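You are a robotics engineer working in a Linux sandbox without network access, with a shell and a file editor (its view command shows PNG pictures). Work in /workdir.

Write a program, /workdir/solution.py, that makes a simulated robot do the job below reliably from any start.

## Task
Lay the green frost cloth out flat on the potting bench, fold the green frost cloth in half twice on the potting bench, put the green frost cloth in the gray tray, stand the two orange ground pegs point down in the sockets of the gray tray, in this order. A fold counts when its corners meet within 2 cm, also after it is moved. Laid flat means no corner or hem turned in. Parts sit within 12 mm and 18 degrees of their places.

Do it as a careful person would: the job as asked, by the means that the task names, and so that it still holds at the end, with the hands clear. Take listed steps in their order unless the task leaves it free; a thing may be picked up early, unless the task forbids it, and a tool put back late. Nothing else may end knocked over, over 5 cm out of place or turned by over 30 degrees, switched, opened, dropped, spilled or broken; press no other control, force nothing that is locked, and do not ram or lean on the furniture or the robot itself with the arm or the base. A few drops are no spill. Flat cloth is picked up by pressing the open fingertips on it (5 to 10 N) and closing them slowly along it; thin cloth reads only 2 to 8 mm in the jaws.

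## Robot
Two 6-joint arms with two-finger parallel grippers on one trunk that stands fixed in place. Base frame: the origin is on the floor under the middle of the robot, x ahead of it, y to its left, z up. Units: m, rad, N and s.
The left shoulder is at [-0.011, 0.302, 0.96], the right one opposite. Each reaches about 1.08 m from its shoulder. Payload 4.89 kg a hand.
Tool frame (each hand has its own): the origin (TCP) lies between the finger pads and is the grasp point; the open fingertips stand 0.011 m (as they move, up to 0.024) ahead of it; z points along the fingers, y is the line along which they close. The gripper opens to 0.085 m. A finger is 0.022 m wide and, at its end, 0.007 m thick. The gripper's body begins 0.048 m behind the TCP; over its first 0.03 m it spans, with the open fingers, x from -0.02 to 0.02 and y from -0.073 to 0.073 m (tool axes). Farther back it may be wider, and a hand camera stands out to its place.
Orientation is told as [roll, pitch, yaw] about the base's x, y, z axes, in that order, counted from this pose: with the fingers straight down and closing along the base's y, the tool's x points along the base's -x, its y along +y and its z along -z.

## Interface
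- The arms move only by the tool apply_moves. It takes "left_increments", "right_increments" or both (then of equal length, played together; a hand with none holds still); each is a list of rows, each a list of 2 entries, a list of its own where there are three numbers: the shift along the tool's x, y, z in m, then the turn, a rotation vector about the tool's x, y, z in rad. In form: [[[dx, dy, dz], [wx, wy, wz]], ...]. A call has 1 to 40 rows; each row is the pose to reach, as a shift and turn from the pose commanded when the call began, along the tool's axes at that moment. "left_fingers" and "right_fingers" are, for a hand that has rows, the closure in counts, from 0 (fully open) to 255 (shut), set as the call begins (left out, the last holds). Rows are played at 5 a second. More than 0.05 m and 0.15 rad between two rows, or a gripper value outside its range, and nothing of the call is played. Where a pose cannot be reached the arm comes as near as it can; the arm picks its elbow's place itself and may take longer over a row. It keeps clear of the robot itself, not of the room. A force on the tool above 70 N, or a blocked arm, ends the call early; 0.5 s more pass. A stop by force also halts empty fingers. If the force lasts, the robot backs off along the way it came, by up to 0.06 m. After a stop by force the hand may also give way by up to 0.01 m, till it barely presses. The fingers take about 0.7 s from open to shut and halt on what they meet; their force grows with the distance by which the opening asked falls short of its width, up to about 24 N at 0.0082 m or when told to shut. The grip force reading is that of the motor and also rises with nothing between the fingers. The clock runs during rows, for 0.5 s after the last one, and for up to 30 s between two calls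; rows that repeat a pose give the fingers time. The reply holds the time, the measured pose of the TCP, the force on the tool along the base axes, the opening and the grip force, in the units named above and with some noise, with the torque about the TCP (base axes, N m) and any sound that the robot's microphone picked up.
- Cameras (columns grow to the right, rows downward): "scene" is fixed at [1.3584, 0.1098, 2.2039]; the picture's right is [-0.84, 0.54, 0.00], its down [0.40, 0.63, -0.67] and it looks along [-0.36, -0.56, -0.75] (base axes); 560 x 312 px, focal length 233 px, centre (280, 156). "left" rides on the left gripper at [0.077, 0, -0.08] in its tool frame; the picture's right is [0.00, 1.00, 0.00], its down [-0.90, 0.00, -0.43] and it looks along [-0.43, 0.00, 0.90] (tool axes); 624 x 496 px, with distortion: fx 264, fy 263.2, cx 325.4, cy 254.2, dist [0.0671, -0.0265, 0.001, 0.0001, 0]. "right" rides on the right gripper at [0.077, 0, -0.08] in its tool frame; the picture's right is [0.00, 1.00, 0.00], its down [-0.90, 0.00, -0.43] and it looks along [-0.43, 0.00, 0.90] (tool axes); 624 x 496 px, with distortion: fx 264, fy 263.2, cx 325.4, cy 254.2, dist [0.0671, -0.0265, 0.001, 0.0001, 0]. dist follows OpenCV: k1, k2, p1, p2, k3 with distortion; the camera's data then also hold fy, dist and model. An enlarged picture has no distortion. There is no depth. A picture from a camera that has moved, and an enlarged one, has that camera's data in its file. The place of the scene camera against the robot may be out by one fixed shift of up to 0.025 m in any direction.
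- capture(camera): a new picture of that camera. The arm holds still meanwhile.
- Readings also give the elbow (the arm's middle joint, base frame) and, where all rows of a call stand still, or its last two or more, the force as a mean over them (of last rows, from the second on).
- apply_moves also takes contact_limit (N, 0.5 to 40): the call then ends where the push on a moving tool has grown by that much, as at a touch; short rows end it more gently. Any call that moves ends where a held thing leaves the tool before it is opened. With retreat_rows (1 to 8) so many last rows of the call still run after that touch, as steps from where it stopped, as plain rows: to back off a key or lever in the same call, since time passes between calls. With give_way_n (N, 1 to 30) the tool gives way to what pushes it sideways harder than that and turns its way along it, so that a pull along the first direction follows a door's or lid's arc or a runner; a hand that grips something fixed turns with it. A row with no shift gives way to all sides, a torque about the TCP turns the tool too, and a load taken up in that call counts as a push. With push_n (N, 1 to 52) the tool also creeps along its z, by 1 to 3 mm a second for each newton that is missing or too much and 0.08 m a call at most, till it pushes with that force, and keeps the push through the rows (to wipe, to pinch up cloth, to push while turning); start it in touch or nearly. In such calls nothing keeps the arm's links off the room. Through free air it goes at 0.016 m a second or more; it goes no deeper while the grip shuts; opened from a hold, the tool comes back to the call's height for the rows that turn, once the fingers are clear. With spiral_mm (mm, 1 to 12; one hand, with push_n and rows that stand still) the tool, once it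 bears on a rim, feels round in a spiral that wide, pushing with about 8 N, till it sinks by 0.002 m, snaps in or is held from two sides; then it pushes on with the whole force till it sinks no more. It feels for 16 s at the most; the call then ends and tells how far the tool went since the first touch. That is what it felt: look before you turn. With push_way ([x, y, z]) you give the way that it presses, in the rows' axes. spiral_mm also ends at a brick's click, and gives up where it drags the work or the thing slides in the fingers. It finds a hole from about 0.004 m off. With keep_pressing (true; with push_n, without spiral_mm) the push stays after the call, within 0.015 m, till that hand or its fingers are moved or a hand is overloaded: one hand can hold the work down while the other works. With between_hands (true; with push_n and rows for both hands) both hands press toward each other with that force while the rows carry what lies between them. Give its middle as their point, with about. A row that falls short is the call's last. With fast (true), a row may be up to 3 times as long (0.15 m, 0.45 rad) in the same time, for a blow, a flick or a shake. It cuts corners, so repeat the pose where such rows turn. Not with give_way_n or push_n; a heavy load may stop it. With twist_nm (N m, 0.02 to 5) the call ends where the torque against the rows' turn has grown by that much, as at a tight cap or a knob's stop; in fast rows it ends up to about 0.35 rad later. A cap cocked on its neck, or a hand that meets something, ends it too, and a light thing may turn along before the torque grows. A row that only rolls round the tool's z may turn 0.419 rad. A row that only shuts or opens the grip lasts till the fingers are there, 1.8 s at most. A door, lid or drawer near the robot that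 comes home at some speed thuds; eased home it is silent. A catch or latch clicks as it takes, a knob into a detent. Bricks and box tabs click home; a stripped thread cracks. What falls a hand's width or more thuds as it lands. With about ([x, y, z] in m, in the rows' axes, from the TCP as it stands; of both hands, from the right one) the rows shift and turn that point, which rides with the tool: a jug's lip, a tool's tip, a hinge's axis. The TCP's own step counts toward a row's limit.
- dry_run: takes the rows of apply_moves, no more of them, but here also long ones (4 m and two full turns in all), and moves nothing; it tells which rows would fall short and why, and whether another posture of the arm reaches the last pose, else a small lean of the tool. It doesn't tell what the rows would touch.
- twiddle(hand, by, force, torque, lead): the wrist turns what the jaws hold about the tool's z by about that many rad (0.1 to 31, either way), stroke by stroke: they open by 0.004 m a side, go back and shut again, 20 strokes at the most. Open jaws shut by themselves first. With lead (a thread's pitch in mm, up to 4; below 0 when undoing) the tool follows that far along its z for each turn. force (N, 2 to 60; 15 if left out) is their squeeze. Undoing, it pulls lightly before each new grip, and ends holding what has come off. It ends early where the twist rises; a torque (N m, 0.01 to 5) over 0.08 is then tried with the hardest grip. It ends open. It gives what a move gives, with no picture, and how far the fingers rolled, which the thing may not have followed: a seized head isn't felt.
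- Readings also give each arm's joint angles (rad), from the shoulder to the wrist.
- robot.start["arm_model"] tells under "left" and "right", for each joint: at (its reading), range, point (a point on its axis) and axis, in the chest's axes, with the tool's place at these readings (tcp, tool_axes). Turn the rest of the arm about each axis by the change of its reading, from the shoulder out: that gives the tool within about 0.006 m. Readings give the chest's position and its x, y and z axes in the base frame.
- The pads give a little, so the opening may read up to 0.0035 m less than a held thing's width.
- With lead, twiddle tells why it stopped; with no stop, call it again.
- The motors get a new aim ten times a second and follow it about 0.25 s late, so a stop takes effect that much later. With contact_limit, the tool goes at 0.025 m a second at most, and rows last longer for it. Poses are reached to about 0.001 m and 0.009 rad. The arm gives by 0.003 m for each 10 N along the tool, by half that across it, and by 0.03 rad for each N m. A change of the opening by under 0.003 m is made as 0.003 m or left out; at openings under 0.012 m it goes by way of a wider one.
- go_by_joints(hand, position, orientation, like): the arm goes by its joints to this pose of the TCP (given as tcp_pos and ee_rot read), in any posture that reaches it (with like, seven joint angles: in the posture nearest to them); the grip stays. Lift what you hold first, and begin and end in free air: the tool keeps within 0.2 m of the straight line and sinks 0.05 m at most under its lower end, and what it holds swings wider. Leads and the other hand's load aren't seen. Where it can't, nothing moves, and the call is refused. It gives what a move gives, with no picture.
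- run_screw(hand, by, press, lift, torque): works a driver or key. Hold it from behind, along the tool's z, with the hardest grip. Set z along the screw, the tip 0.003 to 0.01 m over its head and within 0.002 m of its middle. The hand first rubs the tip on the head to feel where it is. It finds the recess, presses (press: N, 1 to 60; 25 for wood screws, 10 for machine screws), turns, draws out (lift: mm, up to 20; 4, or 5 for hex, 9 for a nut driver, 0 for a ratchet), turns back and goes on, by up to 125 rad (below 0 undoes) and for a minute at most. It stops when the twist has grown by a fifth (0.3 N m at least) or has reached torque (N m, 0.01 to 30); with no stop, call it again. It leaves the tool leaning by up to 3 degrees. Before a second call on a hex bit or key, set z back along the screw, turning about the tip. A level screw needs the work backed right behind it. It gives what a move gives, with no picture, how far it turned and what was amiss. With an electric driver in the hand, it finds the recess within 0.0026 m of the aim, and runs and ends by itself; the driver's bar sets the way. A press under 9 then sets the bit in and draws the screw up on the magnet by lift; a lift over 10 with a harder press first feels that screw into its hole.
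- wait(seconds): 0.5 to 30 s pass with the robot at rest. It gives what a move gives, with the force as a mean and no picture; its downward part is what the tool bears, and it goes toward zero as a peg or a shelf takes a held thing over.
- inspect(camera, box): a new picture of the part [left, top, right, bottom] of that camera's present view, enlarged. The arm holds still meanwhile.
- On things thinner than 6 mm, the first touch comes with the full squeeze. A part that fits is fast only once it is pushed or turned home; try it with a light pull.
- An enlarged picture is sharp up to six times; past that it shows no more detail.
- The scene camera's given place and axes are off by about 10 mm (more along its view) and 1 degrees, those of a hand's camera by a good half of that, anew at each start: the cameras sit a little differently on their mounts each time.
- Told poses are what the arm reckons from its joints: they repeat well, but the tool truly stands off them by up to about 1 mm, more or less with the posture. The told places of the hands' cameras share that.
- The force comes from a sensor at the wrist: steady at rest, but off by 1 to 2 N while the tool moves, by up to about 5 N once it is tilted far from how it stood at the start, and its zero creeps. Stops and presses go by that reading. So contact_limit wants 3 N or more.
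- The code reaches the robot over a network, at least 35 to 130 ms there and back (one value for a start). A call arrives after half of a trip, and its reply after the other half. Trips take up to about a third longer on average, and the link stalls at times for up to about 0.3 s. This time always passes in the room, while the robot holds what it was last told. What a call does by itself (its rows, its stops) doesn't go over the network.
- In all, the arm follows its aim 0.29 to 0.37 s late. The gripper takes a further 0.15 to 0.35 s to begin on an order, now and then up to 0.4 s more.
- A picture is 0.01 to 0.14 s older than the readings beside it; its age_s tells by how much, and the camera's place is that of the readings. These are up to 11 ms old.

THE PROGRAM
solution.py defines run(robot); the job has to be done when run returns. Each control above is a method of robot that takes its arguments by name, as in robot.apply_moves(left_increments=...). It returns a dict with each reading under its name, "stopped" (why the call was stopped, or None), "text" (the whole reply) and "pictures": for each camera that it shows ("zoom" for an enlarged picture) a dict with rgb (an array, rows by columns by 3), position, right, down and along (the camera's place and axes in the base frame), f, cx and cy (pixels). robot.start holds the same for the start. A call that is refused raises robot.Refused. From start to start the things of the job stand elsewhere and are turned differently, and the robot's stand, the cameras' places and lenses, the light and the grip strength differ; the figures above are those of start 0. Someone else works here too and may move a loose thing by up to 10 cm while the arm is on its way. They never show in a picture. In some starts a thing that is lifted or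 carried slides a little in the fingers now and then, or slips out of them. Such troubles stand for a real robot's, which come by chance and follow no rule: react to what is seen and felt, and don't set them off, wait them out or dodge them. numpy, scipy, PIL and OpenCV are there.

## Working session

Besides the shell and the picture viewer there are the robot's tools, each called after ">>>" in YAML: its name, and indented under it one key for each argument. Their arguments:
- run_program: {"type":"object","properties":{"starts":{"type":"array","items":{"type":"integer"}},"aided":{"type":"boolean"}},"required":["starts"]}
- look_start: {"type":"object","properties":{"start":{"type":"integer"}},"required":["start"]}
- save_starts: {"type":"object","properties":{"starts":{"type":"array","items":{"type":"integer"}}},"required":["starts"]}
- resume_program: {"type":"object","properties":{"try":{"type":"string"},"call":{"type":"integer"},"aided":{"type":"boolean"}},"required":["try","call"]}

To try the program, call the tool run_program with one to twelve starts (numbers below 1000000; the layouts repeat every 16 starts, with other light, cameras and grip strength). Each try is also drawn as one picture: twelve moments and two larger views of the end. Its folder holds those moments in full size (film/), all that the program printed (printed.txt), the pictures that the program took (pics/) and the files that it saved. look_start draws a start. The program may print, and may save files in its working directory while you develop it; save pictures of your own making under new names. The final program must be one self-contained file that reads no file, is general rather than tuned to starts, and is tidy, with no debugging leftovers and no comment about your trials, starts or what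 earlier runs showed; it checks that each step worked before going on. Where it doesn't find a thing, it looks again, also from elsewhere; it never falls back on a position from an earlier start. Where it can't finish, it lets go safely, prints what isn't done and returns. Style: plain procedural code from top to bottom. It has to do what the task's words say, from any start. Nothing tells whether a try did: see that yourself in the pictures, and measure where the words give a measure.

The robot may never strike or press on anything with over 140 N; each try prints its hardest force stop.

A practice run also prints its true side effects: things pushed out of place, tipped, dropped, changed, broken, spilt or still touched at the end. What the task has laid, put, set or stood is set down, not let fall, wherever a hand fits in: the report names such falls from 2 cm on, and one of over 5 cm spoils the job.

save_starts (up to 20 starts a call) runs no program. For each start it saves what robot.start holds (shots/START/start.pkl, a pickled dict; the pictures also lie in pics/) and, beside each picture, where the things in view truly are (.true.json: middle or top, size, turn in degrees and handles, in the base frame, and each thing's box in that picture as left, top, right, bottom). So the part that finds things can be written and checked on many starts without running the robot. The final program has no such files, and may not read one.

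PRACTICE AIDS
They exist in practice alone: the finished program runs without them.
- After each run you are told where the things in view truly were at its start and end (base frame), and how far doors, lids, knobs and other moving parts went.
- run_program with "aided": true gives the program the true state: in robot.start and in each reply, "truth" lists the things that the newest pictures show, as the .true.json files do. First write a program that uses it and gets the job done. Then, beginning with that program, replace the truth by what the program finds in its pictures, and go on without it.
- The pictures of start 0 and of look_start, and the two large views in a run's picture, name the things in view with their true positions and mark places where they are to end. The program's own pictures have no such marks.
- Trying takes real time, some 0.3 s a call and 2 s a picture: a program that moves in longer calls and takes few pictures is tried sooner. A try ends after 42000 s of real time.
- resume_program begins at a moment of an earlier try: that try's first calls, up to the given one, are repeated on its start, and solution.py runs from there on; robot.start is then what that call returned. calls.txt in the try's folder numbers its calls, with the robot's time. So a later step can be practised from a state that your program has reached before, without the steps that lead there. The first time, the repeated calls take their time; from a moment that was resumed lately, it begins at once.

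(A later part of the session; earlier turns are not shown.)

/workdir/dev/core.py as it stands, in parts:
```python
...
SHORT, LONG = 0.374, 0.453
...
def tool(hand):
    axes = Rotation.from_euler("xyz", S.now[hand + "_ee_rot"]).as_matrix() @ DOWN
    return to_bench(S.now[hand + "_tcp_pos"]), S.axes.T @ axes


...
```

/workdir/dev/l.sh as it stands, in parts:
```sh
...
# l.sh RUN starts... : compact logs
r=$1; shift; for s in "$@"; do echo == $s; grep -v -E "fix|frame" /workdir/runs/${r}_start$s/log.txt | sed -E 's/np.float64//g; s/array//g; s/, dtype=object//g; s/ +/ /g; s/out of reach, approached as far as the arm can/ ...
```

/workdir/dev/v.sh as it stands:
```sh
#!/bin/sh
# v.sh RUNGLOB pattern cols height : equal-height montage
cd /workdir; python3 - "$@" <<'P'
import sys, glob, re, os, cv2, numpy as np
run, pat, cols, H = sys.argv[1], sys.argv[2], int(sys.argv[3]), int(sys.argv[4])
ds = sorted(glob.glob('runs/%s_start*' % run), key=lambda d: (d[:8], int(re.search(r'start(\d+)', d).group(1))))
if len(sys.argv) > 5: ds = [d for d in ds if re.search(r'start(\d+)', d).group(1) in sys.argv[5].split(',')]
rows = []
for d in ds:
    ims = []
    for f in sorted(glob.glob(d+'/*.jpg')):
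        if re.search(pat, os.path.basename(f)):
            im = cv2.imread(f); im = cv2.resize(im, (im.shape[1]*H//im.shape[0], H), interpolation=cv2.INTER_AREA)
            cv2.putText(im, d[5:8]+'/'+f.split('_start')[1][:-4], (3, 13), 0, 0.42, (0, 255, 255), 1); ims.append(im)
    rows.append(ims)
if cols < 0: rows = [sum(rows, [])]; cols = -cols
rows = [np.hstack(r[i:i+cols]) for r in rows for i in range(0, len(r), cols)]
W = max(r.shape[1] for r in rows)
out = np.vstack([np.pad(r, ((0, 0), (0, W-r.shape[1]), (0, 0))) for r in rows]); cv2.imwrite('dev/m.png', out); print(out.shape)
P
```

>>> run_program:
  starts: [0,1,2,3,5,7,8,9,10,11,14,15]
  aided: true

```text
start 0: the program ran to its end; ended at 618 s after 336 calls; force stops 0; side effects: none; picture: runs/062_start0/film.png
truly, at the start (base frame, m): green frost cloth middle [0.709, -0.462, 0.825], its own corners [[0.666, -0.348, 0.801], [0.603, -0.456, 0.816], [0.807, -0.57, 0.801], [0.782, -0.418, 0.804]], 20% lying open; potting bench top [1.11, 0.11, 0.8], turned -90.0 degrees; gray tray top [0.864, -0.05, 0.817], turned -90.0 degrees; orange ground peg middle [0.637, 0.018, 0.82], turned 180.0 degrees; orange ground peg middle [0.637, -0.118, 0.82], turned 0.0 degrees
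truly, at the end (base frame, m): green frost cloth middle [0.92, -0.109, 0.84], its own corners [[0.871, -0.211, 0.876], [0.842, -0.238, 0.801], [0.947, 0.03, 0.818], [0.773, -0.127, 0.818]], 29% lying open; gray tray top [0.865, -0.05, 0.817], turned -90.0 degrees; orange ground peg middle [0.708, 0.009, 0.865], turned 90.0 degrees; orange ground peg middle [0.706, -0.111, 0.865], turned 90.0 degrees; frost kit board middle [0.812, -0.05, 0.806], turned -90.0 degrees; gray tray middle [0.852, -0.051, 0.838], turned -90.0 degrees; small spray bottle trigger middle [0.93, -0.864, 0.98], turned to -0.0 degrees (shut 0.0, open 20.0); small spray bottle middle [0.92, -0.835, 0.912], turned 110.0 degrees
truly, parts that move: small spray bottle trigger turns from 0 (shut) to 20 (open) degrees: -0 at the start, -0 to -0 on the way, -0 at the end

start 1: the program ran to its end; ended at 595 s after 288 calls; force stops 0; side effects: none; picture: runs/062_start1/film.png
truly, at the start (base frame, m): green frost cloth middle [0.34, -0.665, 0.82], its own corners [[0.395, -0.575, 0.801], [0.279, -0.554, 0.814], [0.28, -0.793, 0.806], [0.451, -0.769, 0.801]], 28% lying open; potting bench top [1.04, -0.459, 0.8], turned -135.0 degrees; gray tray top [0.752, -0.399, 0.817], turned -135.0 degrees; orange ground peg middle [0.64, -0.19, 0.82], turned 135.0 degrees; orange ground peg middle [0.544, -0.286, 0.82], turned -45.0 degrees
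truly, at the end (base frame, m): green frost cloth middle [0.364, -0.613, 0.805], its own corners [[0.575, -0.533, 0.817], [0.423, -0.382, 0.815], [0.139, -0.733, 0.801], [0.291, -0.807, 0.801]], 47% lying open; potting bench top [1.04, -0.459, 0.8], turned -135.0 degrees; gray tray top [0.751, -0.397, 0.817], turned -135.0 degrees; orange ground peg middle [0.682, -0.242, 0.865], turned 45.0 degrees; orange ground peg middle [0.597, -0.327, 0.865], turned 45.0 degrees; small spray bottle trigger middle [0.224, -1.021, 0.98], turned to -0.0 degrees (shut 0.0, open 20.0); frost kit board middle [0.716, -0.362, 0.806], turned -135.0 degrees; gray tray middle [0.742, -0.387, 0.838], turned -135.0 degrees; small spray bottle middle [0.237, -0.993, 0.912], turned 65.0 degrees; potting scoop middle [0.938, -0.187, 0.821], turned -143.0 degrees; ball of twine middle [0.981, -0.308, 0.835], turned -136.0 degrees
truly, parts that move: small spray bottle trigger turns from 0 (shut) to 20 (open) degrees: -0 at the start, -0 to -0 on the way, -0 at the end

start 2: the program ran to its end; ended at 536 s after 294 calls; force stops 0; side effects: none; picture: runs/062_start2/film.png
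truly, at the start (base frame, m): green frost cloth middle [0.59, -0.19, 0.827], its own corners [[0.567, -0.079, 0.801], [0.491, -0.189, 0.806], [0.673, -0.289, 0.801], [0.718, -0.173, 0.801]], 21% lying open; potting bench top [1.01, 0.41, 0.8], turned -90.0 degrees; gray tray top [0.764, 0.25, 0.817], turned -90.0 degrees; orange ground peg middle [0.537, 0.318, 0.82], turned 180.0 degrees; orange ground peg middle [0.537, 0.182, 0.82], turned 0.0 degrees; frost kit board middle [0.712, 0.25, 0.806], turned -90.0 degrees; gray tray middle [0.751, 0.25, 0.838], turned -90.0 degrees
truly, at the end (base frame, m): green frost cloth middle [0.78, 0.273, 0.836], its own corners [[0.691, 0.18, 0.83], [0.856, 0.233, 0.819], [0.658, 0.17, 0.818], [0.655, 0.168, 0.829]], 23% lying open; gray tray top [0.766, 0.252, 0.817], turned -91.0 degrees; orange ground peg middle [0.608, 0.315, 0.865], turned 107.0 degrees; orange ground peg middle [0.607, 0.195, 0.865], turned 90.0 degrees; frost kit board middle [0.712, 0.25, 0.806], turned -90.0 degrees; gray tray middle [0.753, 0.252, 0.838], turned -91.0 degrees; small spray bottle trigger middle [0.83, -0.564, 0.98], turned to -0.0 degrees (shut 0.0, open 20.0); small spray bottle middle [0.82, -0.535, 0.912], turned 110.0 degrees
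truly, parts that move: small spray bottle trigger turns from 0 (shut) to 20 (open) degrees: -0 at the start, -0 to -0 on the way, -0 at the end

start 3: the program ran to its end; ended at 509 s after 264 calls; force stops 0; side effects: none; picture: runs/062_start3/film.png
truly, at the start (base frame, m): green frost cloth middle [0.739, -0.207, 0.825], its own corners [[0.725, -0.098, 0.801], [0.624, -0.178, 0.813], [0.799, -0.301, 0.801], [0.792, -0.153, 0.851]], 21% lying open; potting bench top [1.06, 0.36, 0.8], turned -90.0 degrees; gray tray top [0.814, 0.2, 0.817], turned -90.0 degrees; orange ground peg middle [0.587, 0.268, 0.82], turned 180.0 degrees; orange ground peg middle [0.587, 0.132, 0.82], turned 0.0 degrees; frost kit board middle [0.762, 0.2, 0.806], turned -90.0 degrees; gray tray middle [0.801, 0.2, 0.838], turned -90.0 degrees; small spray bottle middle [0.87, -0.585, 0.912], turned 110.0 degrees
truly, at the end (base frame, m): green frost cloth middle [0.813, -0.167, 0.803], its own corners [[0.669, 0.037, 0.801], [0.615, -0.332, 0.804], [0.851, -0.35, 0.81], [0.829, -0.007, 0.819]], 63% lying open; gray tray top [0.814, 0.2, 0.817], turned -90.0 degrees; orange ground peg middle [0.657, 0.261, 0.865], turned 90.0 degrees; orange ground peg middle [0.655, 0.141, 0.865], turned 90.0 degrees; frost kit board middle [0.762, 0.2, 0.806], turned -90.0 degrees; gray tray middle [0.801, 0.2, 0.838], turned -90.0 degrees; small spray bottle trigger middle [0.88, -0.614, 0.98], turned to -0.0 degrees (shut 0.0, open 20.0); small spray bottle middle [0.87, -0.585, 0.912], turned 110.0 degrees; ball of twine middle [0.922, 0.435, 0.835], turned -99.0 degrees
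truly, parts that move: small spray bottle trigger turns from 0 (shut) to 20 (open) degrees: -0 at the start, -0 to -0 on the way, -0 at the end

start 5: the program ran to its end; ended at 493 s after 254 calls; force stops 0; side effects: none; picture: runs/062_start5/film.png
truly, at the start (base frame, m): green frost cloth middle [0.781, -0.205, 0.826], its own corners [[0.776, -0.092, 0.801], [0.669, -0.17, 0.813], [0.824, -0.338, 0.801], [0.79, -0.154, 0.869]], 18% lying open; potting bench top [1.16, 0.36, 0.8], turned -90.0 degrees; gray tray top [0.914, 0.2, 0.817], turned -90.0 degrees; orange ground peg middle [0.687, 0.268, 0.82], turned 180.0 degrees; orange ground peg middle [0.687, 0.132, 0.82], turned 0.0 degrees; frost kit board middle [0.862, 0.2, 0.806], turned -90.0 degrees
truly, at the end (base frame, m): green frost cloth middle [0.895, -0.164, 0.805], its own corners [[0.693, -0.327, 0.801], [0.758, 0.035, 0.801], [0.923, -0.041, 0.802], [1.016, -0.345, 0.809]], 64% lying open; gray tray top [0.915, 0.201, 0.817], turned -90.0 degrees; orange ground peg middle [0.757, 0.261, 0.865], turned 90.0 degrees; orange ground peg middle [0.758, 0.141, 0.865], turned 90.0 degrees; frost kit board middle [0.862, 0.2, 0.806], turned -90.0 degrees; gray tray middle [0.902, 0.201, 0.838], turned -90.0 degrees; small spray bottle trigger middle [0.98, -0.614, 0.98], turned to -0.0 degrees (shut 0.0, open 20.0); small spray bottle middle [0.97, -0.585, 0.912], turned 110.0 degrees
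truly, parts that move: small spray bottle trigger turns from 0 (shut) to 20 (open) degrees: -0 at the start, -0 to -0 on the way, -0 at the end

start 7: the program ran to its end; ended at 450 s after 243 calls; force stops 0; side effects: none; picture: runs/062_start7/film.png
truly, at the start (base frame, m): green frost cloth middle [0.577, -0.203, 0.823], its own corners [[0.554, -0.091, 0.801], [0.471, -0.19, 0.806], [0.66, -0.313, 0.801], [0.695, -0.164, 0.801]], 23% lying open; gray tray top [0.714, 0.2, 0.817], turned -90.0 degrees; orange ground peg middle [0.487, 0.268, 0.82], turned 180.0 degrees; orange ground peg middle [0.487, 0.132, 0.82], turned 0.0 degrees; frost kit board middle [0.662, 0.2, 0.806], turned -90.0 degrees; gray tray middle [0.701, 0.2, 0.838], turned -90.0 degrees; small spray bottle middle [0.77, -0.585, 0.912], turned 110.0 degrees
truly, at the end (base frame, m): green frost cloth middle [0.711, 0.204, 0.826], its own corners [[0.602, 0.102, 0.818], [0.608, 0.104, 0.832], [0.625, 0.131, 0.828], [0.628, 0.147, 0.832]], 26% lying open; gray tray top [0.713, 0.201, 0.817], turned -90.0 degrees; orange ground peg middle [0.554, 0.262, 0.865], turned 119.0 degrees; orange ground peg middle [0.554, 0.142, 0.865], turned 90.0 degrees; frost kit board middle [0.662, 0.2, 0.806], turned -90.0 degrees; gray tray middle [0.7, 0.201, 0.838], turned -90.0 degrees; small spray bottle trigger middle [0.78, -0.614, 0.98], turned to -0.0 degrees (shut 0.0, open 20.0); small spray bottle middle [0.77, -0.585, 0.912], turned 110.0 degrees; potting scoop middle [0.705, 0.497, 0.821], turned -79.0 degrees
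truly, parts that move: small spray bottle trigger turns from 0 (shut) to 20 (open) degrees: -0 at the start, -0 to -0 on the way, -0 at the end

start 8: the program ran to its end; ended at 504 s after 277 calls; force stops 0; side effects: none; picture: runs/062_start8/film.png
truly, at the start (base frame, m): green frost cloth middle [0.63, -0.073, 0.824], its own corners [[0.604, 0.037, 0.801], [0.529, -0.065, 0.811], [0.716, -0.177, 0.801], [0.753, -0.036, 0.801]], 22% lying open; potting bench top [0.96, 0.46, 0.8], turned -90.0 degrees; gray tray top [0.714, 0.3, 0.817], turned -90.0 degrees; orange ground peg middle [0.487, 0.368, 0.82], turned 180.0 degrees; orange ground peg middle [0.487, 0.232, 0.82], turned 0.0 degrees; frost kit board middle [0.662, 0.3, 0.806], turned -90.0 degrees; gray tray middle [0.701, 0.3, 0.838], turned -90.0 degrees
truly, at the end (base frame, m): green frost cloth middle [0.77, 0.289, 0.839], its own corners [[0.836, 0.435, 0.85], [0.624, 0.232, 0.833], [0.726, 0.204, 0.826], [0.714, 0.165, 0.801]], 34% lying open; gray tray top [0.715, 0.302, 0.817], turned -90.0 degrees; orange ground peg middle [0.557, 0.363, 0.865], turned 136.0 degrees; orange ground peg middle [0.556, 0.243, 0.865], turned 91.0 degrees; frost kit board middle [0.662, 0.3, 0.806], turned -90.0 degrees; gray tray middle [0.702, 0.302, 0.838], turned -90.0 degrees; small spray bottle trigger middle [0.78, -0.514, 0.98], turned to -0.0 degrees (shut 0.0, open 20.0); small spray bottle middle [0.77, -0.485, 0.912], turned 110.0 degrees; ball of twine middle [0.821, 0.528, 0.835], turned -81.0 degrees
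truly, parts that move: small spray bottle trigger turns from 0 (shut) to 20 (open) degrees: -0 at the start, -0 to -0 on the way, -0 at the end

start 9: the program ran to its end; ended at 494 s after 235 calls; force stops 2, the hardest at 100 N; side effects: none; picture: runs/062_start9/film.png
truly, at the start (base frame, m): green frost cloth middle [0.403, -0.529, 0.823], its own corners [[0.45, -0.435, 0.801], [0.331, -0.432, 0.813], [0.396, -0.646, 0.805], [0.426, -0.566, 0.842]], 21% lying open; gray tray top [0.823, -0.328, 0.817], turned -135.0 degrees; orange ground peg middle [0.711, -0.119, 0.82], turned 135.0 degrees; orange ground peg middle [0.615, -0.216, 0.82], turned -45.0 degrees; small spray bottle middle [0.308, -0.923, 0.912], turned 65.0 degrees
truly, at the end (base frame, m): green frost cloth middle [0.524, -0.525, 0.806], its own corners [[0.611, -0.394, 0.813], [0.413, -0.655, 0.838], [0.336, -0.535, 0.806], [0.667, -0.381, 0.801]], 34% lying open; potting bench top [1.11, -0.389, 0.8], turned -135.0 degrees; gray tray top [0.824, -0.328, 0.817], turned -135.0 degrees; orange ground peg middle [0.756, -0.174, 0.865], turned 45.0 degrees; orange ground peg middle [0.67, -0.258, 0.865], turned 45.0 degrees; small spray bottle trigger middle [0.295, -0.95, 0.98], turned to -0.0 degrees (shut 0.0, open 20.0); frost kit board middle [0.786, -0.291, 0.806], turned -135.0 degrees; gray tray middle [0.815, -0.319, 0.838], turned -135.0 degrees; small spray bottle middle [0.308, -0.923, 0.912], turned 65.0 degrees; potting scoop middle [1.019, -0.108, 0.821], turned -138.0 degrees; ball of twine middle [1.058, -0.23, 0.835], turned -112.0 degrees
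truly, parts that move: small spray bottle trigger turns from 0 (shut) to 20 (open) degrees: -0 at the start, -0 to -0 on the way, -0 at the end

start 10: the program ran to its end; ended at 469 s after 247 calls; force stops 0; side effects: none; picture: runs/062_start10/film.png
truly, at the start (base frame, m): green frost cloth middle [0.573, -0.053, 0.821], its own corners [[0.549, 0.065, 0.801], [0.452, -0.025, 0.818], [0.618, -0.193, 0.809], [0.622, -0.045, 0.819]], 26% lying open; potting bench top [0.96, 0.51, 0.8], turned -90.0 degrees; gray tray top [0.714, 0.35, 0.817], turned -90.0 degrees; orange ground peg middle [0.487, 0.418, 0.82], turned 180.0 degrees; orange ground peg middle [0.487, 0.282, 0.82], turned 0.0 degrees; frost kit board middle [0.662, 0.35, 0.806], turned -90.0 degrees; gray tray middle [0.701, 0.35, 0.838], turned -90.0 degrees; small spray bottle trigger middle [0.78, -0.464, 0.98], turned to -0.0 degrees (shut 0.0, open 20.0); small spray bottle middle [0.77, -0.435, 0.912], turned 110.0 degrees
truly, at the end (base frame, m): green frost cloth middle [0.669, -0.05, 0.804], its own corners [[0.78, 0.158, 0.806], [0.498, 0.151, 0.812], [0.535, -0.293, 0.803], [0.802, -0.238, 0.801]], 74% lying open; gray tray top [0.718, 0.352, 0.817], turned -90.0 degrees; orange ground peg middle [0.56, 0.413, 0.865], turned 142.0 degrees; orange ground peg middle [0.56, 0.293, 0.865], turned 119.0 degrees; frost kit board middle [0.662, 0.35, 0.806], turned -90.0 degrees; gray tray middle [0.705, 0.352, 0.838], turned -90.0 degrees; small spray bottle trigger middle [0.78, -0.464, 0.98], turned to -0.0 degrees (shut 0.0, open 20.0); small spray bottle middle [0.77, -0.435, 0.912], turned 110.0 degrees
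truly, parts that move: small spray bottle trigger turns from 0 (shut) to 20 (open) degrees: -0 at the start, -0 to -0 on the way, -0 at the end

start 11: the program ran to its end; ended at 528 s after 275 calls; force stops 2, the hardest at 102 N; side effects: none; picture: runs/062_start11/film.png
truly, at the start (base frame, m): green frost cloth middle [0.374, -0.087, 0.828], its own corners [[0.309, 0.017, 0.801], [0.263, -0.108, 0.814], [0.476, -0.192, 0.801], [0.367, -0.023, 0.859]], 17% lying open; potting bench top [0.76, 0.46, 0.8], turned -90.0 degrees; gray tray top [0.514, 0.3, 0.817], turned -90.0 degrees; orange ground peg middle [0.287, 0.368, 0.82], turned 180.0 degrees; orange ground peg middle [0.287, 0.232, 0.82], turned 0.0 degrees; pouch top middle [0.819, 0.343, 0.927]; gray tray middle [0.501, 0.3, 0.838], turned -90.0 degrees; small spray bottle middle [0.57, -0.485, 0.912], turned 110.0 degrees; mycorrhizae pouch middle [0.759, 0.378, 0.854], turned -121.0 degrees; frost kit board middle [0.462, 0.3, 0.806], turned -90.0 degrees; ball of twine middle [0.612, 0.514, 0.835], turned -90.0 degrees; potting scoop middle [0.5, 0.57, 0.821], turned -80.0 degrees
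truly, at the end (base frame, m): green frost cloth middle [0.47, -0.116, 0.802], its own corners [[0.663, -0.332, 0.801], [0.322, -0.321, 0.801], [0.274, 0.105, 0.801], [0.596, 0.101, 0.801]], 96% lying open; gray tray top [0.515, 0.299, 0.817], turned -90.0 degrees; orange ground peg middle [0.356, 0.357, 0.865], turned 176.0 degrees; orange ground peg middle [0.358, 0.237, 0.865], turned 147.0 degrees; small spray bottle trigger middle [0.58, -0.514, 0.98], turned to -0.0 degrees (shut 0.0, open 20.0); frost kit board middle [0.462, 0.3, 0.806], turned -90.0 degrees; gray tray middle [0.501, 0.298, 0.838], turned -90.0 degrees; small spray bottle middle [0.57, -0.485, 0.912], turned 110.0 degrees; potting scoop middle [0.5, 0.57, 0.821], turned -80.0 degrees; ball of twine middle [0.612, 0.514, 0.835], turned -90.0 degrees
truly, parts that move: small spray bottle trigger turns from 0 (shut) to 20 (open) degrees: -0 at the start, -0 to -0 on the way, -0 at the end

start 14: the program ran to its end; ended at 439 s after 233 calls; force stops 0; side effects: none; picture: runs/062_start14/film.png
truly, at the start (base frame, m): green frost cloth middle [0.789, -0.185, 0.828], its own corners [[0.78, -0.066, 0.801], [0.687, -0.142, 0.816], [0.849, -0.288, 0.807], [0.803, -0.12, 0.839]], 16% lying open; potting bench top [1.11, 0.41, 0.8], turned -90.0 degrees; gray tray top [0.864, 0.25, 0.817], turned -90.0 degrees; orange ground peg middle [0.637, 0.318, 0.82], turned 180.0 degrees; orange ground peg middle [0.637, 0.182, 0.82], turned 0.0 degrees; frost kit board middle [0.812, 0.25, 0.806], turned -90.0 degrees; gray tray middle [0.851, 0.25, 0.838], turned -90.0 degrees
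truly, at the end (base frame, m): green frost cloth middle [0.932, 0.205, 0.834], its own corners [[0.995, 0.341, 0.818], [0.776, 0.185, 0.834], [0.954, 0.11, 0.847], [0.858, 0.007, 0.801]], 40% lying open; potting bench top [1.11, 0.41, 0.8], turned -90.0 degrees; gray tray top [0.865, 0.25, 0.817], turned -90.0 degrees; orange ground peg middle [0.708, 0.31, 0.865], turned 90.0 degrees; orange ground peg middle [0.707, 0.19, 0.865], turned 91.0 degrees; frost kit board middle [0.812, 0.25, 0.806], turned -90.0 degrees; gray tray middle [0.852, 0.25, 0.838], turned -90.0 degrees; small spray bottle trigger middle [0.93, -0.564, 0.98], turned to -0.0 degrees (shut 0.0, open 20.0); small spray bottle middle [0.92, -0.535, 0.912], turned 110.0 degrees; potting scoop middle [0.847, 0.55, 0.821], turned -94.0 degrees
truly, parts that move: small spray bottle trigger turns from 0 (shut) to 20 (open) degrees: -0 at the start, -0 to -0 on the way, -0 at the end

start 15: the program ran to its end; ended at 636 s after 327 calls; force stops 0; side effects: none; picture: runs/062_start15/film.png
truly, at the start (base frame, m): green frost cloth middle [0.499, -0.212, 0.826], its own corners [[0.478, -0.095, 0.801], [0.395, -0.194, 0.815], [0.569, -0.316, 0.801], [0.605, -0.175, 0.801]], 21% lying open; gray tray top [0.664, 0.25, 0.817], turned -90.0 degrees; orange ground peg middle [0.437, 0.318, 0.82], turned 180.0 degrees; orange ground peg middle [0.437, 0.182, 0.82], turned 0.0 degrees; gray tray middle [0.651, 0.25, 0.838], turned -90.0 degrees; frost kit board middle [0.612, 0.25, 0.806], turned -90.0 degrees; small spray bottle trigger middle [0.73, -0.564, 0.98], turned to -0.0 degrees (shut 0.0, open 20.0); small spray bottle middle [0.72, -0.535, 0.912],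 turned 110.0 degrees
truly, at the end (base frame, m): green frost cloth middle [0.724, 0.222, 0.84], its own corners [[0.669, 0.119, 0.861], [0.636, 0.125, 0.86], [0.628, 0.164, 0.818], [0.609, 0.186, 0.82]], 29% lying open; gray tray top [0.669, 0.251, 0.817], turned -90.0 degrees; orange ground peg middle [0.512, 0.313, 0.865], turned 142.0 degrees; orange ground peg middle [0.51, 0.192, 0.865], turned 113.0 degrees; frost kit board middle [0.612, 0.25, 0.806], turned -90.0 degrees; gray tray middle [0.656, 0.252, 0.838], turned -90.0 degrees; small spray bottle trigger middle [0.73, -0.564, 0.98], turned to -0.0 degrees (shut 0.0, open 20.0); small spray bottle middle [0.72, -0.535, 0.912], turned 110.0 degrees; potting scoop middle [0.652, 0.538, 0.821], turned -105.0 degrees
truly, parts that move: small spray bottle trigger turns from 0 (shut) to 20 (open) degrees: -0 at the start, -0 to -0 on the way, -0 at the end
```

```bash
cd /workdir; cat > dev/s.sh <<'EOF'
#!/bin/sh
# s.sh RUN starts... : one-line story per start
r=$1; shift; for s in "$@"; do echo "== $s"; grep -E "${P:-gather|pinch|span|STOP|slide|area|turn out|FLAT|F1|F2|tray|UNFIN|PEGS|SHORT|no stance}" /workdir/runs/${r}_start$s/log.txt | grep -vE "${X:-zzzz}" | sed -E 's/np.float64//g; s/array//g; s/ +/ /g; s/gather /g/; s/pinch //; s/ \[[-0-9, ]*\] 0\./ 0./; s/STOP stopped in row [0-9]+ //; s/the held thing left.*/lost/; s/the force on the tool.*/FORCE/; s/left/L/g; s/right/R/g; s/0\.00/./g; s/span (0\.[0-9]+).*/SPAN \1/; s/slide .*/slide/; s/turn out .*/plough/; s/, /,/g; s/ 0\.0[0-9]+ / /; s/area 0/A/; s/box [^ ]* //; s/SHORT.*row [0-9]+: (.{25}).*/SHORT \1/' | cut -c1-${W:-110} | tr -d '\n' | sed -E 's/ ([0-9]+) ([A-Za-z(])/;\1 \2/g'; echo; done
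EOF
X='F1|F2|tray|PEGS' dev/s.sh 062 0 1 2 3 5 7 8 9 10 11 14 15
```

```text
== 0
;5 A.20;13 R .24 k2 63;43 L 0.0 k0 41;53 L 0.0 k0 48;63 L .17 k0 31;72 L 0.0 k0 42;111 L .17 k0 31;121 L 0.0 k0 42;131 L .24 k0 28;149 SPAN 0.499;171 R .2 k1 107;185 SPAN 0.192;205 A.41;213 R .24 k2 66;225 L .2 k3 24;237 SPAN 0.262;263 R .17 k0 18;272 R .2 k0 6;287 SPAN 0.423;306 A.60;314 R .17 k1 17;324 R .17 k1 16;334 L .17 k2 22;344 L .2 k2 7;357 SPAN 0.434;376 A.83 gaps [2,3,4,2] dent;8 T 0.86;382 slide;386 A.94 gaps [9,3,2,10] dent;19 T 0.95;393 slide;396 A.91 gaps [11,2,1,2] dent;30 T 0.93;403 slide;407 A.98 gaps [10,3,2,2] dent;7 T 0.99;407 FLAT sides [371. 440. 374. 455.] gaps [10,3,2,2] dent;7 A.978;416 R .17 k0 22;426 R .17 k0 10;436 L .24 k3 16;448 SPAN 0.422;486 gR .75 k1 80;526 gL .24 k3 28
== 1
;4 A.27;13 R .21 k3 24;44 L .17 k1 33;54 L .21 k1 29;76 SPAN 0.588;99 R .17 k2 21;110 R .21 k2 8;124 SPAN 0.423;141 A.38;154 R .23 k2 33;183 L 0.0 k0 41;193 L 0.0 k0 47;207 L .23 k0 27;229 SPAN 0.524;252 R .21 k1 37;268 SPAN 0.303;286 A.34;295 R .17 k2 21;305 R .21 k2 10;336 L 0.0 k0 40;346 L 0.0 k0 38;358 L .17 k0 23;368 L .17 k0 22;388 SPAN 0.571;414 R .21 k3 25;429 SPAN 0.430;446 A.45;446 UNFINISHED slow
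== 2
;4 A.21;13 R .19 k2 65;42 L .17 k0 10;52 L .19 k0 2;70 SPAN 0.507;92 R .19 k1 23;103 SPAN 0.319;122 A.69;132 R .17 k2 23;141 R .19 k2 6;151 L .19 k3 25;162 SPAN 0.349;187 R .17 k0 21;197 R .17 k0 17;210 SPAN 0.422;229 A.79;237 R .19 k1 25;246 L .12 k2 26;256 L .19 k2 15;267 SPAN 0.420;286 A.99 gaps [4,7,10,3] dent;7 T 0.99;286 FLAT sides [371. 451. 374. 458.] gaps [4,7,10,3] dent;7 A.986;294 R .17 k0 23;303 R .17 k0 12;312 L .19 k3 15;327 SPAN 0.428;365 gR .36 k1 92;384 gR .24 k1 87;402 gR .24 k1 87;440 gL .41 k3 9
== 3
;5 A.22;13 R .19 k0 53;40 L .19 k2 28;58 SPAN 0.488;80 R .26 k1 48;91 (R hand): lost;91 R 0.0 k0 141;101 R .26 k3 135;114 SPAN 0.408;133 A.34;142 R .26 k1 48;170 L .19 k2 43;185 SPAN 0.411;208 (R hand): lost;208 R 0.0 k3 202;217 R .06 k3 161;229 R .26 k3 193;246 R .16 k0 14;261 R .16 k0 13;276 SPAN 0.492;298 R .16 k1 15;308 R .16 k1 13;321 SPAN 0.478;361 L .26 k3 21;380 SPAN 0.580;403 R .16 k2 8;414 R .19 k2 9;425 SPAN 0.323;443 A.62;443 UNFINISHED slow
== 5
;5 A.18;14 R .28 k2 67;43 L .12 k0 23;53 L .2 k0 7;69 SPAN 0.509;91 R .16 k1 17;101 R .16 k1 16;115 SPAN 0.337;135 A.73;144 R .16 k3 14;154 R .16 k3 4;182 L .2 k1 63;201 SPAN 0.540;228 R .24 k0 15;239 SPAN 0.266;260 A.59;266 slide;270 A.60;279 R .2 k3 24;291 L .16 k2 38;301 L .24 k2 26;310 SPAN 0.341;337 R .16 k0 22;347 R .2 k0 5;362 SPAN 0.495;385 R .16 k3 15;395 R .16 k3 12;405 SPAN 0.333;424 A.65;424 UNFINISHED slow
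== 7
;5 A.22;14 R .2 k3 25;50 L .29 k1 20;68 SPAN 0.560;92 R .15 k2 12;102 R .15 k2 23;115 SPAN 0.443;133 A.79;140 slide;144 A.79;153 R .24 k3 16;163 L .15 k0 22;173 L .15 k0 12;185 SPAN 0.424;204 A.99 gaps [7,10,16,0] dent;11 T 0.99;213 plough;216 A.99 gaps [7,9,9,1] dent;10 T 0.99;216 FLAT sides [373. 449. 379. 453.] gaps [7,9,9,1] dent;10 A.988;224 R .11 k2 23;234 R .2 k2 7;244 L .24 k1 8;253 SPAN 0.406;287 (R hand): lost;293 gR .24 k3 85;308 (R hand): lost;310 gR .33 k3 68;325 (R hand): lost;328 gR .4 k3 70;369 gL .4 k2 9
== 8
;5 A.21;13 R .19 k3 24;44 L .19 k1 25;67 SPAN 0.578;89 (R hand): lost;89 R 0.0 k2 40;99 R .15 k2 21;109 R .19 k2 7;120 SPAN 0.415;138 A.74;147 R .15 k3 12;157 R .12 k3 15;167 R .15 k3 9;176 L .15 k0 19;186 L .15 k0 6;197 SPAN 0.425;216 A.99 gaps [6,4,11,2] dent;10 T 1.0;216 FLAT sides [372. 452. 379. 455.] gaps [6,4,11,2] dent;10 A.987;225 R .12 k2 23;235 R .15 k2 16;244 L .12 k1 15;254 L .15 k1 10;268 SPAN 0.431;308 gR .25 k3 88;326 gR .25 k3 74;344 gR .4 k3 69;382 gL .19 k1 5;464 slide
== 9
;4 A.21;15 R .22 k2 63;45 L 0.0 k0 40;57 L .19 k0 27;76 SPAN 0.508;102 R .19 k1 24;116 SPAN 0.316;136 A.44;146 R .15 k2 9;157 R 0.0 k2 40;167 (R hand): FORCE;167 R .15 k2 25;180 R .15 k2 25;190 L .19 k3 24;201 SPAN 0.336;229 R .15 k0 12;240 R .15 k0 10;257 SPAN 0.424;276 A.54;286 (R hand): FORCE;286 R .11 k2 52;299 A.35;309 R .3 k2 36;338 L .19 k0 47;355 SPAN 0.514;381 R .19 k1 34;395 SPAN 0.327;414 A.33;414 UNFINISHED slow
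== 10
;4 A.25;13 R .32 k0 36;41 L .16 k2 22;51 L .29 k2 5;69 SPAN 0.463;90 R .23 k1 35;104 SPAN 0.364;122 A.36;131 R .16 k0 16;141 R .16 k0 13;150 L .16 k2 13;160 L .23 k2 3;175 SPAN 0.392;193 A.43;203 R .2 k1 24;233 L .2 k3 24;253 SPAN 0.584;276 R .16 k2 18;286 R .2 k2 7;296 SPAN 0.334;315 A.66;323 R .23 k1 8;332 L .23 k0 25;342 SPAN 0.325;367 R .2 k3 28;385 SPAN 0.396;402 A.74;402 UNFINISHED slow
== 11
;4 A.17;14 R .15 k2 63;24 R .19 k2 70;51 L .33 k0 24;65 SPAN 0.489;88 R .19 k1 24;102 SPAN 0.237;120 A.52;130 R 0.0 k2 38;140 R .15 k2 24;150 R .19 k2 21;183 L .15 k0 23;194 L .15 k0 6;214 SPAN 0.571;238 R .19 k1 38;250 SPAN 0.330;269 A.57;278 R 0.0 k2 38;288 (R hand): FORCE;288 R .07 k2 26;299 (R hand): FORCE;299 R .19 k2 22;309 L .15 k3 14;320 L .15 k3 14;337 SPAN 0.369;363 R .15 k0 23;374 R .15 k0 14;387 SPAN 0.432;405 A.95 gaps [2,30,5,19] dent;22 T 0.96;405 UNFINISHED slow
== 14
;5 A.16;18 R .22 k3 67;47 L .19 k1 25;65 SPAN 0.512;88 R .15 k2 22;98 R .19 k2 7;109 SPAN 0.412;127 A.76;136 R .19 k3 23;146 L .15 k0 17;156 L .19 k0 5;167 SPAN 0.421;187 A.99 gaps [7,2,8,4] dent;6 T 1.0;187 FLAT sides [374. 448. 372. 453.] gaps [7,2,8,4] dent;6 A.987;196 R .15 k2 22;206 R .15 k2 11;215 L .15 k1 15;225 L .15 k1 6;238 SPAN 0.420;278 gR .3 k3 70;298 gR .3 k3 78;316 gR .37 k3 96;356 gL .19 k1 3
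== 15
;5 A.21;14 R .19 k3 24;44 L .3 k1 43;57 SPAN 0.442;80 R .11 k2 24;91 R .15 k2 22;104 SPAN 0.460;123 A.39;132 R .15 k2 22;143 R .19 k2 10;176 L .15 k0 29;186 L .15 k0 13;206 SPAN 0.556;230 R .22 k3 44;243 SPAN 0.384;262 A.82 gaps [30,5,30,3] dent;32 T 0.81;269 slide;273 A.80;282 R .15 k2 22;293 R .15 k2 5;303 L .19 k1 14;314 SPAN 0.410;334 A.98 gaps [6,14,6,11] dent;13 T 0.97;343 plough;345 A.98 gaps [6,11,5,11] dent;10 T 0.97;354 plough;357 A.98 gaps [6,12,5,4] dent;11 T 0.98;366 R .15 k3 2;377 R .15 k3 3;386 L .11 k0 22;397 L .15 k0 7;408 SPAN 0.415;427 A.99 gaps [8,8,8,2] dent;9 T 1.0;427 FLAT sides [376. 450. 379. 458.] gaps [8,8,8,2] dent;9 A.993;436 R .15 k2 22;447 R .15 k2 6;458 L .19 k1 15;468 SPAN 0.413;508 gR .52 k3 93;550 gL .15 k0 27
```

```bash
cd /workdir; for s in 0 2 7 8 10 11 14 15; do echo == $s; grep -E "F1|F2|tray K|low \[" runs/062_start$s/log.txt | sed -E 's/ +/ /g; s/box [^ ]* //' | cut -c1-150; done
```

```text
== 0
 459 low [-0.2008 -0.167 ] [-0.2165 -0.6189]
 471 F1 K [[-224,-609,17],[-217,-618,1],[-200,-167,1],[-203,-179,13]] d [ 20. 451. 17. 431.]
 471 F1 sides [192. 456. 188. 454.] gaps [16, 1, 1, 10] dent 12 area 0.503
 493 F2 held [-0.113 -0.284 0.032] 0.0068 end [-0.112 -0.24 ]
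 499 F2 K [[-179,-288,18],[-181,-305,26],[-201,-214,1],[-203,-228,14]] max3 96 max2 93
 499 F2 sides [191. 229. 186. 231.] gaps [14, 1, 1, 2] dent 11 area 0.256
 547 tray K [[9,-159,76],[-18,-187,1],[85,81,18],[-89,-77,18]] max3 288 max2 287
== 2
 337 low [-0.2258 -0.1796] [-0.2267 -0.6147]
 349 F1 K [[-231,-622,7],[-227,-627,1],[-225,-180,1],[-214,-186,16]] d [ 9. 447. 20. 436.]
 349 F1 sides [184. 454. 186. 457.] gaps [12, 2, 0, 8] dent 10 area 0.496
 408 F2 held [-0.126 -0.284 0.03 ] 0.0024 end [-0.126 -0.24 ]
 414 F2 K [[-211,-226,5],[-204,-248,15],[-219,-191,1],[-209,-200,16]] max3 61 max2 59
 414 F2 sides [185. 245. 186. 252.] gaps [9, 1, 3, 2] dent 7 area 0.269
 458 tray K [[-74,-75,30],[91,-20,19],[-107,-84,18],[-110,-86,29]] max3 211 max2 211
== 7
 264 low [-0.2266 -0.1752] [-0.2065 -0.6218]
 275 F1 K [[-225,-175,1],[-221,-185,17],[-217,-615,9],[-206,-620,11]] d [ 19. 430. 12. 446.]
 275 F1 sides [185. 455. 191. 452.] gaps [7, 1, 2, 10] dent 9 area 0.500
 335 F2 held [-0.127 -0.283 0.031] 0.004 end [-0.127 -0.24 ]
 341 F2 K [[-218,-216,1],[-215,-231,18],[-205,-232,10],[-188,-240,12]] max3 40 max2 38
 341 F2 sides [183. 215. 183. 225.] gaps [5, 1, 7, 3] dent 13 area 0.244
 387 tray K [[-107,-100,18],[-101,-97,32],[-85,-71,27],[-81,-55,32]] max3 54 max2 52
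== 8
 279 low [-0.239 -0.1846] [-0.2257 -0.6376]
 290 F1 K [[-237,-184,1],[-232,-194,15],[-231,-634,5],[-226,-636,5]] d [ 18. 440. 5. 452.]
 290 F1 sides [188. 457. 187. 455.] gaps [4, 2, 0, 9] dent 7 area 0.500
 350 F2 held [-0.141 -0.283 0.029] 0.004 end [-0.138 -0.24 ]
 356 F2 K [[-227,-194,1],[-225,-211,15],[-204,-266,12],[-148,-344,8]] max3 171 max2 170
 356 F2 sides [188. 240. 185. 241.] gaps [3, 1, 7, 1] dent 5 area 0.265
 401 tray K [[125,131,50],[-89,-71,33],[13,-100,26],[1,-137,1]] max3 299 max2 294
== 10
== 11
== 14
 248 low [-0.2334 -0.1893] [-0.2296 -0.6209]
 260 F1 K [[-234,-189,1],[-231,-194,13],[-229,-626,8],[-210,-624,1]] d [ 14. 432. 20. 435.]
 260 F1 sides [187. 455. 185. 453.] gaps [5, 0, 2, 12] dent 10 area 0.499
 323 F2 held [-0.126 -0.284 0.03 ] 0.0033 end [-0.129 -0.24 ]
 330 F2 K [[-228,-197,1],[-224,-203,13],[-152,-219,4],[-160,-247,19]] max3 86 max2 84
 330 F2 sides [188. 224. 186. 238.] gaps [4, 0, 1, 7] dent 5 area 0.257
 376 tray K [[131,89,18],[-88,-65,34],[89,-141,47],[-8,-245,1]] max3 362 max2 362
== 15
 479 low [-0.1915 -0.1801] [-0.1929 -0.6236]
 491 F1 K [[-192,-180,3],[-187,-210,14],[-195,-622,6],[-191,-626,6]] d [ 33. 412. 6. 446.]
 491 F1 sides [172. 457. 172. 449.] gaps [9, 1, 2, 7] dent 9 area 0.453
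 514 F2 held [-0.097 -0.284 0.029] 0.0044 end [-0.098 -0.24 ]
 521 F2 K [[-175,-232,2],[-176,-266,13],[-194,-289,12],[-179,-266,18]] max3 61 max2 60
 521 F2 sides [183. 227. 166. 226.] gaps [18, 2, 3, 1] dent 15 area 0.225
 569 tray K [[0,-133,62],[-33,-128,60],[-41,-88,18],[-59,-66,20]] max3 99 max2 90
```

```bash
cd /workdir; grep -hE "gather" runs/062_start{0,2,7,8,14,15}/log.txt | sed 's/  */ /g' | tr '\n' ';'; dev/v.sh 062 'o1|_low|p2|o2' 8 240 0,2,7,8,14,15
```

```text
 486 gather right 0.056 [3, 4, 4, 6] 0.0075 k1 80; 526 gather left 0.045 [4, 5, 6, 7] 0.0024 k3 28; 365 gather right 0.056 [4, 6, 4, 12] 0.0036 k1 92; 384 gather right 0.06 [4, 4, 4, 7] 0.0024 k1 87; 402 gather right 0.066 [4, 5, 4, 8] 0.0024 k1 87; 440 gather left 0.045 [8, 8, 8, 10] 0.0041 k3 9; 293 gather right 0.056 [6, 1, 6, 9] 0.0024 k3 85; 310 gather right 0.06 [7, 8, 1, 10] 0.0033 k3 68; 328 gather right 0.066 [6, 7, 0, 10] 0.004 k3 70; 369 gather left 0.045 [9, 8, 10, 13] 0.004 k2 9; 308 gather right 0.056 [8, 7, 7, 8] 0.0025 k3 88; 326 gather right 0.06 [7, 10, 6, 11] 0.0025 k3 74; 344 gather right 0.066 [6, 7, 7, 10] 0.004 k3 69; 382 gather left 0.045 [8, 9, 8, 13] 0.0019 k1 5; 278 gather right 0.056 [5, 5, 5, 13] 0.003 k3 70; 298 gather right 0.06 [4, 6, 5, 8] 0.003 k3 78; 316 gather right 0.066 [4, 4, 5, 8] 0.0037 k3 96; 356 gather left 0.045 [6, 7, 8, 10] 0.0019 k1 3; 508 gather right 0.056 [6, 5, 6, 12] 0.0052 k3 93; 550 gather left 0.045 [7, 8, 9, 14] 0.0015 k0 27;(1440, 1870, 3)
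```

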